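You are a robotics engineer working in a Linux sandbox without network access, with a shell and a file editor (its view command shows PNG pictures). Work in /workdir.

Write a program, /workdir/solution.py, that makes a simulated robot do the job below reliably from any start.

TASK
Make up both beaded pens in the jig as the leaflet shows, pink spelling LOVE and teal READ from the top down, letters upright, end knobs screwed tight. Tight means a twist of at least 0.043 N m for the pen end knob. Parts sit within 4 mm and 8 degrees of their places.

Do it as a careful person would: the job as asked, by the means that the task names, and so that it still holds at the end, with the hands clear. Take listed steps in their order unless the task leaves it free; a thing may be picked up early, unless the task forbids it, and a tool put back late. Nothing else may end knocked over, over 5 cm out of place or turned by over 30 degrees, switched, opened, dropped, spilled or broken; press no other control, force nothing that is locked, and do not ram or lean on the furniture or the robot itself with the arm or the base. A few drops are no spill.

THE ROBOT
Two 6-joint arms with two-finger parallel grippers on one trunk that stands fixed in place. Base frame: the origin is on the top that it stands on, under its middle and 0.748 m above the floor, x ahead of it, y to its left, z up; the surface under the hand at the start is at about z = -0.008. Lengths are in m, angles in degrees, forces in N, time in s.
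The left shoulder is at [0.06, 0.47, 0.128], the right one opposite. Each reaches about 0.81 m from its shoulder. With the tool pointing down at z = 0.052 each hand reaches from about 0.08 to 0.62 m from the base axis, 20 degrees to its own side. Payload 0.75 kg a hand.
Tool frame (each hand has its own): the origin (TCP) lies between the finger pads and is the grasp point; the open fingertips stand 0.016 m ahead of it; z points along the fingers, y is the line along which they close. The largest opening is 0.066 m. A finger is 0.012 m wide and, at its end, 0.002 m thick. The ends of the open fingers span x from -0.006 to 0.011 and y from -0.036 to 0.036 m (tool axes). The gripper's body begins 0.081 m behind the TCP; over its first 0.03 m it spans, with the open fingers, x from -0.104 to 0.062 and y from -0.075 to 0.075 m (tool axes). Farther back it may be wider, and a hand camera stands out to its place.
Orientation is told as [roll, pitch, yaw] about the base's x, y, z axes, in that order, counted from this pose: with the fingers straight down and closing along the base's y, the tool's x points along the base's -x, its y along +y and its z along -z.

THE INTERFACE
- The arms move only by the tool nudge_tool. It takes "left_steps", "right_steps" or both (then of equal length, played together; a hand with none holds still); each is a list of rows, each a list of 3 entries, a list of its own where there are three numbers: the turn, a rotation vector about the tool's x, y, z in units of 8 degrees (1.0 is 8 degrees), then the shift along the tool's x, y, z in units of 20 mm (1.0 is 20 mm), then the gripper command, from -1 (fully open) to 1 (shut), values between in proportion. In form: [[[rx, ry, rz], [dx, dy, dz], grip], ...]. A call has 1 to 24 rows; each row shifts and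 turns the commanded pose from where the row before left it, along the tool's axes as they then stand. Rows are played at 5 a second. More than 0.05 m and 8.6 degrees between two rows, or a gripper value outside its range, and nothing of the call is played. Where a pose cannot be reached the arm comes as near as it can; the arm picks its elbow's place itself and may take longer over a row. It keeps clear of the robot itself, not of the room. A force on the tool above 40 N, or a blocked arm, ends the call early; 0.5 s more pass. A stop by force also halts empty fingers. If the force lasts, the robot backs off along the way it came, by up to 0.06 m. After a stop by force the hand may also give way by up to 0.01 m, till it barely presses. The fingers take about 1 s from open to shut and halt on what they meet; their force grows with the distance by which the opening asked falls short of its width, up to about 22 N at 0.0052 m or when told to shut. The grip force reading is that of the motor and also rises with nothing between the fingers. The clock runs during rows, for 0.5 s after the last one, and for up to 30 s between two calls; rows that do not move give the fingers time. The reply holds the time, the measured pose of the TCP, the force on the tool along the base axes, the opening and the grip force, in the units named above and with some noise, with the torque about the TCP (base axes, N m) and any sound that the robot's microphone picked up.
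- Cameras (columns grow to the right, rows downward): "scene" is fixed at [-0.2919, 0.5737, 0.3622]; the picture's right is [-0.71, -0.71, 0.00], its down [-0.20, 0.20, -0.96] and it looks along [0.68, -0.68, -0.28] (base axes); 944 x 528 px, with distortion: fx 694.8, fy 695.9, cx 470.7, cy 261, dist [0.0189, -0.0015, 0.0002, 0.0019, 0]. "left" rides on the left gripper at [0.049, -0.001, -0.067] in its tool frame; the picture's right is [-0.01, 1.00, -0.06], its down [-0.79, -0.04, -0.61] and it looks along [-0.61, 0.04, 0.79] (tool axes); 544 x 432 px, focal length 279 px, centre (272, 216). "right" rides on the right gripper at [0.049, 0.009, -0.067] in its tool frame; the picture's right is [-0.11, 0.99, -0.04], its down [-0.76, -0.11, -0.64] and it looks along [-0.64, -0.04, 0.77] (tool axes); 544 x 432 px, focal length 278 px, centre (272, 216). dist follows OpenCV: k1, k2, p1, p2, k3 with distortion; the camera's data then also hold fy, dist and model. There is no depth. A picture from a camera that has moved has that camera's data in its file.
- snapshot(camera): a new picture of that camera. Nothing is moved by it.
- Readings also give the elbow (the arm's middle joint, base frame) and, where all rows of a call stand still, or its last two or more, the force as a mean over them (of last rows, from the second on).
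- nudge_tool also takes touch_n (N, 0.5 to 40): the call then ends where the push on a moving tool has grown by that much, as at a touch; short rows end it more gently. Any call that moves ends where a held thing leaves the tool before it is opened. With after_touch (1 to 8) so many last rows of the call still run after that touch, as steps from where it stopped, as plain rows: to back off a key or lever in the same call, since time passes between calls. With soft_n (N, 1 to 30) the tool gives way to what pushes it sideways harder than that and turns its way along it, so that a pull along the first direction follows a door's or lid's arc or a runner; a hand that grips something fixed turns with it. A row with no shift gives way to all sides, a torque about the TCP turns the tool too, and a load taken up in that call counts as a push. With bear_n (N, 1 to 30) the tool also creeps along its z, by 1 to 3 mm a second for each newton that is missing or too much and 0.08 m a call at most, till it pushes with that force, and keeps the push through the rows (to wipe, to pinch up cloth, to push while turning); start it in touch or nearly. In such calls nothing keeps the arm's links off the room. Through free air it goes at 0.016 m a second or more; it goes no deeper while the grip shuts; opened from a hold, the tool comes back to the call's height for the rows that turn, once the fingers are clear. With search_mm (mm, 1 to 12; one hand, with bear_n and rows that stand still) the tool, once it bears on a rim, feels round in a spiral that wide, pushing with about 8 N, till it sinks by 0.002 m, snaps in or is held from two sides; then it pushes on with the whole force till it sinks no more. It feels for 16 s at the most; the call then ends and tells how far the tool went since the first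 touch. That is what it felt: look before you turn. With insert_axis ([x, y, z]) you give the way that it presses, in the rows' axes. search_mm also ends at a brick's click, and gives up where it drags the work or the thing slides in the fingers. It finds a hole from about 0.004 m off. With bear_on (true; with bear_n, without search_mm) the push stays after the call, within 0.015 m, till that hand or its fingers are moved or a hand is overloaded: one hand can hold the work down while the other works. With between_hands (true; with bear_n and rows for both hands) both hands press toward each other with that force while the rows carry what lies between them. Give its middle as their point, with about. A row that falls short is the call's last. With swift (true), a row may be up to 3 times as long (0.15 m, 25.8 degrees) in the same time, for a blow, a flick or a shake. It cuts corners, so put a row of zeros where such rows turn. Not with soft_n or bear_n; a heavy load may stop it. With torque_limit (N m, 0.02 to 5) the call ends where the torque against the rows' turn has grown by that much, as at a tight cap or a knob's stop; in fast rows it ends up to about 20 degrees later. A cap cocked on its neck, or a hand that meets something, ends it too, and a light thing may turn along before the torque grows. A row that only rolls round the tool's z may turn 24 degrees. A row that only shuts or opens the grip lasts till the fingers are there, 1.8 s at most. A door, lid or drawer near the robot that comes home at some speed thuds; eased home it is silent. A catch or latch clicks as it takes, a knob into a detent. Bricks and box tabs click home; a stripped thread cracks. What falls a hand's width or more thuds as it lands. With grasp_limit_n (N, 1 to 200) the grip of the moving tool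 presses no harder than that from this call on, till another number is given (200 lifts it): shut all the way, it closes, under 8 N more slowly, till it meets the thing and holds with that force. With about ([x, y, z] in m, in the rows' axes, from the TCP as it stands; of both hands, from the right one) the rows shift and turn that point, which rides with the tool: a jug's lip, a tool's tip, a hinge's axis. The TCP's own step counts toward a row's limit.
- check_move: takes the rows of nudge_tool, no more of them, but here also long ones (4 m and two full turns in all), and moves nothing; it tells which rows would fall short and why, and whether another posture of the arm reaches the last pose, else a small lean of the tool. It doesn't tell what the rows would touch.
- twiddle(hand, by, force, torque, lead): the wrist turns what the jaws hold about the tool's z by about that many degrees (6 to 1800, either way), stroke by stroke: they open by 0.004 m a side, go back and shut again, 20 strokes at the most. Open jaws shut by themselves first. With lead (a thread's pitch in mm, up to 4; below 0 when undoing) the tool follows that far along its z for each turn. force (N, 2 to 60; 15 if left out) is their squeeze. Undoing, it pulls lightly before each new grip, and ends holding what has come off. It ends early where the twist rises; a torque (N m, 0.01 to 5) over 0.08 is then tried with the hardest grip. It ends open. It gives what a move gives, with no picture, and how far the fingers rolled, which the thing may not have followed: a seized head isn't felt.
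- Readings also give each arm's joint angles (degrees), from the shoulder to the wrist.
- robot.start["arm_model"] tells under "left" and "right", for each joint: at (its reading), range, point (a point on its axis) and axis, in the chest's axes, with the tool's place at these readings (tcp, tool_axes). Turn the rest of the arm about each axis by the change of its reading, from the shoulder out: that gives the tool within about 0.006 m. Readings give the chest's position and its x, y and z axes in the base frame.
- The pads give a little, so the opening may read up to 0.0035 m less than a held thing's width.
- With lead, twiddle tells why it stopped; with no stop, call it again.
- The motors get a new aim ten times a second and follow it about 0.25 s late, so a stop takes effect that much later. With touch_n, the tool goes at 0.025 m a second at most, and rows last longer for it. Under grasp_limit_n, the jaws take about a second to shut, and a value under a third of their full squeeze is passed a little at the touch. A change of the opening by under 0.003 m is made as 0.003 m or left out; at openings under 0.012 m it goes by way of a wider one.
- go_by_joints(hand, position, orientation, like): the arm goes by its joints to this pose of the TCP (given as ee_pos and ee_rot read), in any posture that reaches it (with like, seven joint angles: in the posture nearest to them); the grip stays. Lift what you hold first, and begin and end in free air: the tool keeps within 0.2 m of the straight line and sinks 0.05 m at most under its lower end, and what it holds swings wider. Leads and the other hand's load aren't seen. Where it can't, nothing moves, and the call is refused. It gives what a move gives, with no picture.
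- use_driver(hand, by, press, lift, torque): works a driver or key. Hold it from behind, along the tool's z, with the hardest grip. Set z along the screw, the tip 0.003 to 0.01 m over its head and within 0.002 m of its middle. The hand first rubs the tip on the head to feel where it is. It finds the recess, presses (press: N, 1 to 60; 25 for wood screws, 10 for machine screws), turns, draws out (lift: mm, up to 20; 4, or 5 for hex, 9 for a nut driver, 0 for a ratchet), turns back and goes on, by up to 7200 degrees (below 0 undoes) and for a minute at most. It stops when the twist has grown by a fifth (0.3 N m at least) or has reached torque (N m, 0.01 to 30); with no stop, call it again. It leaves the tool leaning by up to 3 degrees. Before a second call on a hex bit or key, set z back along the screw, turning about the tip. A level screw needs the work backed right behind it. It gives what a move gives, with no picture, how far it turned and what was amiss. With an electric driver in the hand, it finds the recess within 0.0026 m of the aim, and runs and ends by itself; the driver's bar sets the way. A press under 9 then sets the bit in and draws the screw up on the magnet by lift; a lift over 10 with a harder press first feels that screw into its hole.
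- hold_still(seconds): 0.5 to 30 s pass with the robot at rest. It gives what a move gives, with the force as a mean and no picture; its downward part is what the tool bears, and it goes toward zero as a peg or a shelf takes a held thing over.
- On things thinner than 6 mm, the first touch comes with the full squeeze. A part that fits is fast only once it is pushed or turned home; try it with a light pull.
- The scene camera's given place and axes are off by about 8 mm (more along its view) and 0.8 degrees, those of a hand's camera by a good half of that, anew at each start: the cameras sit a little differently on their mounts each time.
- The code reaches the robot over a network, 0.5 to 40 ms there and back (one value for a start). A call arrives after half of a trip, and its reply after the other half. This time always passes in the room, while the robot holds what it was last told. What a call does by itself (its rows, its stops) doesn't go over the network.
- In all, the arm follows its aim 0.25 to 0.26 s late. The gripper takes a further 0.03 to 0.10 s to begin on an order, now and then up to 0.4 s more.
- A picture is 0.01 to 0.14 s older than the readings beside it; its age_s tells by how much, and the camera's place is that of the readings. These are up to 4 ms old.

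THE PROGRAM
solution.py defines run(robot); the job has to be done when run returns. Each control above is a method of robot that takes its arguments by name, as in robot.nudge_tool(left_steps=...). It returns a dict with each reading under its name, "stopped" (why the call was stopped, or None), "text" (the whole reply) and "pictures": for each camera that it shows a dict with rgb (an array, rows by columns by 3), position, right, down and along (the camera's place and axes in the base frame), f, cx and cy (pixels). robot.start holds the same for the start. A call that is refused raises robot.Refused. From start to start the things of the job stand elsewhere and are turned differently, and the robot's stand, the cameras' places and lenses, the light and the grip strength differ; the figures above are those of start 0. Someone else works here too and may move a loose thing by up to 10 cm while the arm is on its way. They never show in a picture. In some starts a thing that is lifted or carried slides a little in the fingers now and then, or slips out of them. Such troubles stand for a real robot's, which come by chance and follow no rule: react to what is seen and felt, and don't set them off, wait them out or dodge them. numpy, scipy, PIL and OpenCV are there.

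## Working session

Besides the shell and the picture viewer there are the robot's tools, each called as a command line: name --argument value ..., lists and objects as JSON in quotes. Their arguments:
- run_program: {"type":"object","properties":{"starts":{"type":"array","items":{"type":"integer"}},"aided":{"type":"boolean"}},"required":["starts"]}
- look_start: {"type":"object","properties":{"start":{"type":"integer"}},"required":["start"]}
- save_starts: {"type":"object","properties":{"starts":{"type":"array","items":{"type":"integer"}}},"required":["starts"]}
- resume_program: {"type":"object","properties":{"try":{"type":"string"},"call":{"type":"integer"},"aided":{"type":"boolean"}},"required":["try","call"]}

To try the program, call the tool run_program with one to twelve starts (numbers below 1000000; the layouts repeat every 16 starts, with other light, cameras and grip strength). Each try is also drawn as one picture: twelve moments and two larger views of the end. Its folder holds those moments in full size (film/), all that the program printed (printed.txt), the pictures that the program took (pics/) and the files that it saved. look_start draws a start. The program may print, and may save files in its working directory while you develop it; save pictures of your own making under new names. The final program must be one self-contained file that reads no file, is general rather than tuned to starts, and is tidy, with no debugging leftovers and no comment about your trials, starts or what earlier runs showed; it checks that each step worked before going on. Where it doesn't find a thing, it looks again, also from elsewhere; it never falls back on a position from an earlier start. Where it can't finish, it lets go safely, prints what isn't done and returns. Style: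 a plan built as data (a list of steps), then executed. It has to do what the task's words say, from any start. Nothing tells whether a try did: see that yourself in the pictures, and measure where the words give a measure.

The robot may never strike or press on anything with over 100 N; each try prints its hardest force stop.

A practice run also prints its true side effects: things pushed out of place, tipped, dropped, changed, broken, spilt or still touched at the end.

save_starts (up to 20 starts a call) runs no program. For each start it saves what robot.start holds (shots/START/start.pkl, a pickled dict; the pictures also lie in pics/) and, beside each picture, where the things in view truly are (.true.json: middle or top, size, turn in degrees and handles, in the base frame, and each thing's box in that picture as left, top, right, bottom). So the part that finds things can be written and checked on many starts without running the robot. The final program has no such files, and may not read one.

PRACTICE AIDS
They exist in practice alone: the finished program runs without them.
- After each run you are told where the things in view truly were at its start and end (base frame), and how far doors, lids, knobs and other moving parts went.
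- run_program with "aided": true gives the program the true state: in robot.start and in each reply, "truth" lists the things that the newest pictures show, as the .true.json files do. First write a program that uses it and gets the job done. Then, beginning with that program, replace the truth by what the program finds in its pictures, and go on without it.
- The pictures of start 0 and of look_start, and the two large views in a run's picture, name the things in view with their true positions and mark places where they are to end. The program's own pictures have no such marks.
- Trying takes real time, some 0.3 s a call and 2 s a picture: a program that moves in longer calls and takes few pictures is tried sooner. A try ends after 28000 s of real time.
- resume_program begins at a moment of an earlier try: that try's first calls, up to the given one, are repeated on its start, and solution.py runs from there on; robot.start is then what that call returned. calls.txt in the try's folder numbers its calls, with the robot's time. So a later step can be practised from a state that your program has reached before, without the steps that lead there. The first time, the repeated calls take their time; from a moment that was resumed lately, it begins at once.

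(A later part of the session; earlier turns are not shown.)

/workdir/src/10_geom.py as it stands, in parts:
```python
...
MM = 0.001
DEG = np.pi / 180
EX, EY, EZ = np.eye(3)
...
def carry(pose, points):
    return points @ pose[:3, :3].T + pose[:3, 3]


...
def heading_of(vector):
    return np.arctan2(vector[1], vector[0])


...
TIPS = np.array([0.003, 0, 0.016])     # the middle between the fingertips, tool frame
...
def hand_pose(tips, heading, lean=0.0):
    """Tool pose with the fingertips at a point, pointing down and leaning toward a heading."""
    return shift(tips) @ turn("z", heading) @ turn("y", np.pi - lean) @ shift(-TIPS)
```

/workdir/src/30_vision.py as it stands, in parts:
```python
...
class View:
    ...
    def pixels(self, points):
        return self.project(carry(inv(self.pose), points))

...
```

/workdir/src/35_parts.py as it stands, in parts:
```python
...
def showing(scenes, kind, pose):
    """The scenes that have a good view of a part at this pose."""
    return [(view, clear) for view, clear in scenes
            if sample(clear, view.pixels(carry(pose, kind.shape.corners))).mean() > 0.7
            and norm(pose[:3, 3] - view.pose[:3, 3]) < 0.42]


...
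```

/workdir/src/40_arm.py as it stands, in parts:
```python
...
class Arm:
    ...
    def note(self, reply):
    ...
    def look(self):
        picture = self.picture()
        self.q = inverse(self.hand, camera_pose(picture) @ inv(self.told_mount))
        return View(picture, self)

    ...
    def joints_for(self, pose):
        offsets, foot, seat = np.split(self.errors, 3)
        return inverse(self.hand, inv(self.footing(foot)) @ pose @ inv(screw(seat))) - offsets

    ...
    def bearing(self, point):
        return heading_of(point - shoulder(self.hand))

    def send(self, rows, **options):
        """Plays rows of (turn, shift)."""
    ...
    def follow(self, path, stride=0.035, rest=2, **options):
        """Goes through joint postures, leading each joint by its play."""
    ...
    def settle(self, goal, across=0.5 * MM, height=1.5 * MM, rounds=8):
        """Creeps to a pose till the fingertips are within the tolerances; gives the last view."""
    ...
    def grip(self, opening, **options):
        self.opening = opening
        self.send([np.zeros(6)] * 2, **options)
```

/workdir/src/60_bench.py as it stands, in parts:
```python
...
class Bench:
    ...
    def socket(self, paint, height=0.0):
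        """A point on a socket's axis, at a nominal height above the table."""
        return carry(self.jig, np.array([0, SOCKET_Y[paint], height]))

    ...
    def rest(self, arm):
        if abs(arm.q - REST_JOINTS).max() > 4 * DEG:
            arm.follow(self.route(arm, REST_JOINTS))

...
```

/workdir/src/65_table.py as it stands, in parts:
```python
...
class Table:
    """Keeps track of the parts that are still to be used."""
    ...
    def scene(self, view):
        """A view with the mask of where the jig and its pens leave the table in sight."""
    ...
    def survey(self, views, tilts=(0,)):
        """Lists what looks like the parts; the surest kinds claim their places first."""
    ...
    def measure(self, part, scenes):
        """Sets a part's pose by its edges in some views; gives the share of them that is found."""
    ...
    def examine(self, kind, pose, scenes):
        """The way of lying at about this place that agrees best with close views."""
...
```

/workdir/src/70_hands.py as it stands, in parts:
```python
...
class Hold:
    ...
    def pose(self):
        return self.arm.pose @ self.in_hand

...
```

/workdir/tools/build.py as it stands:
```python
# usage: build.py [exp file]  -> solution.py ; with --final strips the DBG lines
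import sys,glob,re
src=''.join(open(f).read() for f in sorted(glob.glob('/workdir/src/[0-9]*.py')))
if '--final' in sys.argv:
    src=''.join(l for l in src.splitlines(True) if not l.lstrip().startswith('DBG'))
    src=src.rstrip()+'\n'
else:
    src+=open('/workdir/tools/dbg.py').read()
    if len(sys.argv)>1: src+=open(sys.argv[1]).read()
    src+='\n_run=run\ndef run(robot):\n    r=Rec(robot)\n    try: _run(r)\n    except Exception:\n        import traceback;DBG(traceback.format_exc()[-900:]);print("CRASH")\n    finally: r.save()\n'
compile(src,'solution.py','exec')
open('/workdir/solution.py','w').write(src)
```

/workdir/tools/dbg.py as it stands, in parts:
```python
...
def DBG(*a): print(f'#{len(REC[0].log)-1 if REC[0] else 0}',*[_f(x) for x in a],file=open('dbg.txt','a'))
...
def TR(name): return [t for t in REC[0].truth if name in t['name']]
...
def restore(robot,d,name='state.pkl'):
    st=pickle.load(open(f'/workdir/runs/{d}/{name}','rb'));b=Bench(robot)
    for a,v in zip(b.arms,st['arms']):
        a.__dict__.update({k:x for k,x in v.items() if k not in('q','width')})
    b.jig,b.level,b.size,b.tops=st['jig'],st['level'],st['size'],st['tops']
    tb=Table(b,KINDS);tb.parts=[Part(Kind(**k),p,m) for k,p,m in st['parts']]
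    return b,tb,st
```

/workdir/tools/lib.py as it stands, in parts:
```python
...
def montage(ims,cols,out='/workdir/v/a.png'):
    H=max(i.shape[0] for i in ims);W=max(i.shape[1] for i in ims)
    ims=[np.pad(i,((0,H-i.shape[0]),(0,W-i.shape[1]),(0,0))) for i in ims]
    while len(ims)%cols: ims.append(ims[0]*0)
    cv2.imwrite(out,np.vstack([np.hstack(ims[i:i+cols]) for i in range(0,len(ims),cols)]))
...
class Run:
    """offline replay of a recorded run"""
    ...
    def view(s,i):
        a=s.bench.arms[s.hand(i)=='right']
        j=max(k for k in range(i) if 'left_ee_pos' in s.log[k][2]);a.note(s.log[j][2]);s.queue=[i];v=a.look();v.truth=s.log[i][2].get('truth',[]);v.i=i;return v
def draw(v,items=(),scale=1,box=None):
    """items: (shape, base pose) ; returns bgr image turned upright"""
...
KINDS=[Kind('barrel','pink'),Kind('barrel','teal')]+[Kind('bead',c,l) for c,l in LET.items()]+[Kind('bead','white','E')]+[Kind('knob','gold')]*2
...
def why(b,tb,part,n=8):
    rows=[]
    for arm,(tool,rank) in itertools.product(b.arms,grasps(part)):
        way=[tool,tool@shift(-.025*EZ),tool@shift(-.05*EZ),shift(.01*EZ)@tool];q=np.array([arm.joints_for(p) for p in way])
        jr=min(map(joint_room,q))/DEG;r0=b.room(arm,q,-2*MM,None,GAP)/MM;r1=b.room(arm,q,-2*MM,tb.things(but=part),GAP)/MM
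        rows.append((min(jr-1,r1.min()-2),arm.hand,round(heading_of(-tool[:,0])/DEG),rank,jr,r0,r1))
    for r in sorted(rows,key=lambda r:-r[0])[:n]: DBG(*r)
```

```bash
cd /workdir && cat runs/026_start4/dbg.txt | cut -c1-300 | grep -v ^left | tail -90
```

```text
#21 open ((((0.35 -0.17 0.157) -101. 1)) (83. -10.))
#22 4 14.7 3.2
#40 (0. -0.01 0.02 0.06 0.05 0.02 0. 0.01 0.01 0.05 0.03 0.03) (-185. -184. -184. -185. -184. -184.) [1.5 2.9 0.2] 0.015 3. [-1.326 -0.786 0.45] ((((0.35 -0.17 0.157) -106. 1)) (78. -14.))
#57 open ((((0.351 -0.169 0.157) -105. 0)) (79. -14.))
#58 7 14.7 9.4
#76 (0.01 0.08 0.06 0.02 0.05 0.04 0.05 0.07 0.07 0.03 0.05 0.03) (-185. -184. -185. -185. -185. -184.) [0.8 0.6 -0.1] 0.015 5.7 [-1.773 -0.398 0.168] ((((0.35 -0.17 0.157) -106. 1)) (78. -15.))
#91 open ((((0.351 -0.169 0.157) -105. 0)) (79. -14.))
#92 10 14.7 8.1
#100 STOP nudge_tool stopped in row 4 (right hand): the held thing left the tool; the commanded pose is now the measured one
#100 Traceback (most recent call last):
  File "solution.py", line 1714, in run
    try: _run(r)
         ~~~~^^^
  File "solution.py", line 1703, in run
    a.send([np.r_[0,0,8*DEG,0,0,0]]*1+[np.zeros(6)]*3);tq.append(a.reply['right_wrist_torque'][2])
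    ~~~~~~^^^^^^^^^^^^^^^^^^^^^^^^^^^^^^^^^^^^^^^^^^^^
  File "solution.py", line 840, in send
    raise Trouble(self.reply["stopped"])
<run_path>.Trouble: stopped in row 4 (right hand): the held thing left the tool; the commanded pose is now the measured one
```

```bash
cd /workdir && cat > exp/e11.py <<'EOF'
def run(robot):
    b,tb,st=restore(robot,'024_start4');a=b.arms[1]
    tips=b.socket('teal',.167)
    def at(q5): 
        p=hand_pose(tips,a.bearing(tips)-q5);return p
    def tr():
        k=[t for t in TR('knob') if t['centre'][2]>.1];p=TR('teal');bl=TR('blue')
        return [(t['centre'],t['yaw'],t['tilt']) for t in k],[t['yaw'] for t in p+bl]
    DBG(tips,carry(a.pose,TIPS))
    for lim in (10,15,200,200):
        a.grip(.024)
        a.send([np.r_[0,0,(-100*DEG-a.q[5])/14,0,0,0]]*14)
        a.settle(at(-100*DEG),1*MM,1*MM);DBG('open',tr());a.grip(0,grasp_limit_n=lim);DBG(lim,a.width*1000,a.reply['right_gripper_force'])
        tq=[];ys=[]
        for i in range(12):
            a.follow([a.joints_for(at((-90+10*i)*DEG))]);tq.append(a.reply['right_wrist_torque'][2])
            extra=[k for k in a.reply if not k.startswith(('left','right','chest')) and k not in('stopped','text','clock','truth','pictures')]
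            if extra: DBG([(k,a.reply[k]) for k in extra])
            if i%2: a.look();ys.append((tr()[0][0][1]-tr()[1][0],(carry(a.pose,TIPS)-tips)/MM))
        DBG(np.mean(tq),tq,a.force,a.width,a.reply['right_gripper_force'],tr());DBG(ys)
        DBG('rest',[robot.hold_still(seconds=.5)['right_wrist_torque'][2] for _ in range(10)])
        for tl in (.04,.07,.1):
            r=robot.nudge_tool(right_steps=[[[0,0,.5],[0,0,0],1]]*6,torque_limit=tl);a.note(r);DBG(tl,r['right_wrist_torque'][2])
    a.grip(.024);a.look();DBG(tr())
    DBG('free',[robot.hold_still(seconds=.5)['right_wrist_torque'][2] for _ in range(10)])
    DBG('free',[robot.hold_still(seconds=3)['right_wrist_torque'][2] for _ in range(6)])
EOF
python tools/build.py exp/e11.py
```

```text
(no output)
```

resume_program --try "025_start4" --call 718 --aided true

```text
start 4: the program ran to its end; ended at 1022 s after 180 calls; force stops 0; side effects: the hand isn't clear of pen teal knob; picture: runs/027_start4/film.png
truly, at the start (base frame, m): pink pen barrel middle [0.281, 0.126, 0.01], turned 83.0 degrees; white letter bead middle [0.433, -0.151, 0.001], turned -36.0 degrees; purple letter bead middle [0.462, -0.226, 0.001], turned -148.0 degrees; orange letter bead middle [0.424, -0.198, 0.001], turned -47.0 degrees; red letter bead middle [0.457, -0.09, 0.001], turned -52.0 degrees; teal pen barrel middle [0.325, 0.117, 0.011], turned -98.0 degrees; green letter bead middle [0.408, -0.288, 0.001], turned 65.0 degrees; yellow letter bead middle [0.278, -0.012, 0.001], turned 68.0 degrees; white letter bead middle [0.471, -0.128, 0.001], turned -130.0 degrees; blue letter bead middle [0.302, -0.092, 0.001], turned -114.0 degrees; pen end knob middle [0.42, -0.116, 0.002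], turned -136.0 degrees; pen end knob middle [0.527, 0.114, 0.002], turned 34.0 degrees; pen rest middle [0.305, 0.126, 0.001], turned -97.0 degrees; leaflet middle [0.61, -0.166, 0.121], turned -97.0 degrees; flower type block middle [0.362, 0.283, 0.005], turned -48.0 degrees; letter b type block middle [0.428, 0.325, 0.005], turned -50.0 degrees
truly, at the end (base frame, m): pink pen barrel middle [0.358, -0.089, 0.082], turned -36.0 degrees; white letter bead middle [0.433, -0.151, 0.001], turned -36.0 degrees; purple letter bead middle [0.352, -0.169, 0.127], turned 133.0 degrees; orange letter bead middle [0.424, -0.198, 0.001], turned -47.0 degrees; red letter bead middle [0.457, -0.09, 0.001], turned -52.0 degrees; teal pen barrel middle [0.352, -0.169, 0.081], turned -42.0 degrees; green letter bead middle [0.352, -0.169, 0.098], turned -135.0 degrees; yellow letter bead middle [0.352, -0.169, 0.113], turned -46.0 degrees; white letter bead middle [0.471, -0.128, 0.001], turned -130.0 degrees; blue letter bead middle [0.352, -0.169, 0.142], turned -137.0 degrees; pen end knob middle [0.42, -0.116, 0.002], turned -136.0 degrees; pen end knob middle [0.352, -0.169, 0.157], turned 132.0 degrees; leaflet middle [0.61, -0.166, 0.121], turned -97.0 degrees; letter x type block middle [0.312, 0.474, 0.005], turned -128.0 degrees; letter l type block middle [0.285, 0.416, 0.006], turned -133.0 degrees; letter i type block middle [0.371, 0.457, 0.006], turned -62.0 degrees
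```

```bash
cd /workdir && cat runs/027_start4/dbg.txt | cut -c1-300 | grep -v ^left | tail -90
```

```text
#2 [0.354 -0.169 0.155] [0.357 -0.168 0.158]
#9 open ((((0.35 -0.17 0.157) -101. 1)) (83. -10.))
#10 10 14.4 9.1
#28 0.051 (0.08 0.05 0.07 0.04 0.01 0.06 0.05 0.02 0.03 0.07 0.1 0.03) [1.4 0.2 -1.4] 0.015 10.7 ((((0.352 -0.169 0.157) -111. 0)) (74. -19.))
#28 ((-184. [0.149 1.008 0.445]) (-185. [0.121 -0.645 0.198]) (-184. [-0.169 0.587 0.011]) (-185. [-0.07 -0.338 -0.163]) (-184. [-0.514 -0.184 -0.492]) (-185. [-0.183 -0.026 -0.323]))
#38 rest (0.08 0.07 0.01 0.05 0.05 0.04 0.05 0.06 0.04 0.08)
#39 0.04 0.08
#40 0.07 0.04
#41 0.1 0.04
#50 open ((((0.353 -0.167 0.157) -104. 1)) (81. -13.))
#51 15 14.1 12.2
#69 0.071 (0.04 0.07 0.09 0.04 0.02 0.1 0.1 0.08 0.06 0.08 0.11 0.06) [-1.6 -1. -0.1] 0.015 14.2 ((((0.352 -0.169 0.157) -113. 0)) (72. -21.))
#69 ((-186. [0.439 0.396 0.535]) (-186. [-0.457 -0.614 -0.348]) (-186. [0.096 0.249 0.57]) (-186. [-0.29 0.41 0.164]) (-185. [0.074 -0.087 0.23]) (-185. [0.197 -0.203 0.036]))
#79 rest (0.08 0.05 0.06 0.05 0.09 0.05 0.09 0.05 0.07 0.12)
#80 0.04 0.06
#81 0.07 0.08
#82 0.1 0.1
#89 open ((((0.353 -0.168 0.157) -104. 1)) (81. -13.))
#90 200 13.8 33.4
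#108 0.067 (0.07 0.14 0.17 0.15 0.12 0.05 0.13 0.09 -0.08 -0.07 -0.01 0.04) [-1. 0.5 5.2] 0.014 33. ((((0.351 -0.169 0.157) -168. 0)) (17. -77.))
#108 ((-186. [-0.43 0.45 0.314]) (-186. [-0.128 0.108 0.243]) (-186. [-0.41 -0.648 0.072]) (-186. [0.251 0.298 0.016]) (-186. [0.138 0.017 0.08]) (-185. [-0.12 0.241 0.134]))
#118 rest (-0.02 0. 0. 0.03 -0.02 -0.01 0.03 0.02 -0.02 0.02)
#119 STOP nudge_tool stopped in row 3 (right hand): the torque grew by the amount asked; the commanded pose is now the measured one
#119 0.04 0.01
#120 STOP nudge_tool stopped in row 3 (right hand): the torque grew by the amount asked; the commanded pose is now the measured one
#120 0.07 -0.03
#121 STOP nudge_tool stopped in row 3 (right hand): the torque grew by the amount asked; the commanded pose is now the measured one
#121 0.1 0.02
#130 open ((((0.351 -0.169 0.157) -169. 0)) (17. -77.))
#131 200 14.4 32.9
#149 0.088 (0.07 0.07 0.11 0.14 0.13 0.11 0.08 0.18 0.15 0.11 0.02 -0.11) [-1.4 -1.1 2.1] 0.014 32.8 ((((0.351 -0.169 0.157) 160. 0)) (-15. -110.))
#149 ((-185. [0.289 0.031 0.613]) (174. [0.198 0.404 1.414]) (174. [0.007 -0.148 1.274]) (174. [0.099 0.9 1.105]) (174. [0.037 0.363 0.428]) (175. [-0.4 -0.142 -0.301]))
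#159 rest (-0.08 -0.08 -0.09 -0.1 -0.05 -0.08 -0.08 -0.1 -0.1 -0.06)
#160 STOP nudge_tool stopped in row 6 (right hand): the torque grew by the amount asked; the commanded pose is now the measured one
#160 0.04 -0.03
#161 STOP nudge_tool stopped in row 4 (right hand): the torque grew by the amount asked; the commanded pose is now the measured one
#161 0.07 -0.03
#162 STOP nudge_tool stopped in row 4 (right hand): the torque grew by the amount asked; the commanded pose is now the measured one
#162 0.1 -0.03
#164 ((((0.352 -0.169 0.157) 132. 0)) (-42. -137.))
#174 free (0.03 0.01 0.01 -0.02 -0.03 0. 0.01 -0.04 0.01 0.03)
#180 free (0. 0.01 0.03 -0.01 0.01 0.)
```

```bash
cd /workdir
cat > tools/t22.py <<'EOF'
exec(open('/workdir/tools/lib.py').read())
R=Run('011_start11');b=R.bench;tb=Table(b,KINDS)
vs=[R.view(i) for i in R.snaps[2:]]
tb.survey(vs[4:16])
DBG(b.jig[:3,3],heading_of(b.jig[:,0])/DEG,b.size)
for p in tb.parts:
    b.open_places.append(p.place)
for p in tb.parts:
    if p.kind.form!='barrel':
        sc=showing([tb.scene(v) for v in vs],p.kind,p.pose);p.pose=tb.examine(p.kind,p.pose,sc[:4]).pose if 0 else p.pose;tb.measure(p,sc)
    DBG(p.kind,p.place,carry(inv(b.jig),p.place)/MM,heading_of(p.pose[:,0])/DEG)
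for p in tb.parts:
    if p.kind.paint in('orange','white'): print(p.kind);why(b,tb,p,3)
c=[v for v in vs[16:]]
montage([draw(v,[],2,(v.pixels(b.jig[:3,3]+.03*EX),130)) for v in (c[0],c[11])],2)
EOF
python tools/t22.py
```

```text
[0.343 0.012 -0.006] 2.612 0.927
pink barrel [0.346 0.258 0.013] [15.958 265.038 19.777] 20.841
teal barrel [0.395 0.275 0.011] [69.546 281.214 18.45] 20.39
red L bead [0.336 -0.252 0.] [-20.058 -284.075 6.603] 151.648
orange O bead [0.384 -0.004 0.001] [43.871 -18.731 7.293] 160.174
purple V bead [0.397 -0.075 0.001] [54.583 -96.366 7.093] 117.609
blue R bead [0.351 -0.319 0.001] [-7.078 -356.878 7.041] 145.487
yellow A bead [0.392 0.1 0.001] [56.927 92.305 7.338] 117.666
green D bead [0.248 0.084 0.001] [-98.227 82.473 6.976] 141.228
gold knob [0.086 0.173 0.001] [-268.493 186.786 7.567] 90.
gold knob [0.441 0.01 0.002] [105.283 -6.629 7.903] 90.
white E bead [0.309 0.098 0.001] [-32.423 95.119 7.234] 148.692
white E bead [0.411 0.029 0.001] [74.361 14.986 7.466] 112.98
orange O bead
-3.023 right 160 4 12.207 [-1.023 11.321 23.024 3.514] [-1.023 11.321 23.024 3.514]
-3.582 right -20 4 16.013 [-1.582 7.523 16.539 2.705] [-1.582 7.523 16.539 2.705]
-4.044 left -20 4 17.311 [-2.044 7.101 16.24 2.19] [-2.044 7.101 16.24 2.19]
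white E bead
1.495 left -121 3 40.033 [3.495 22.851 42.667 6.794] [3.495 22.851 42.667 6.794]
1.179 left -121 1 38.006 [3.179 22.409 45.645 6.61] [3.179 22.409 45.645 6.61]
0.17 left -121 0 36.545 [2.17 21.69 41.889 6.317] [2.17 21.69 41.889 6.317]
white E bead
6.003 left -67 4 20.524 [8.003 19.862 29.81 13.594] [8.003 19.862 29.81 13.594]
5.929 right 23 2 14.99 [7.929 23.957 32.785 17.929] [7.929 23.957 32.785 13.1]
5.392 left -67 2 27.877 [7.392 21.868 32.558 16.021] [7.392 21.868 32.558 16.021]
```

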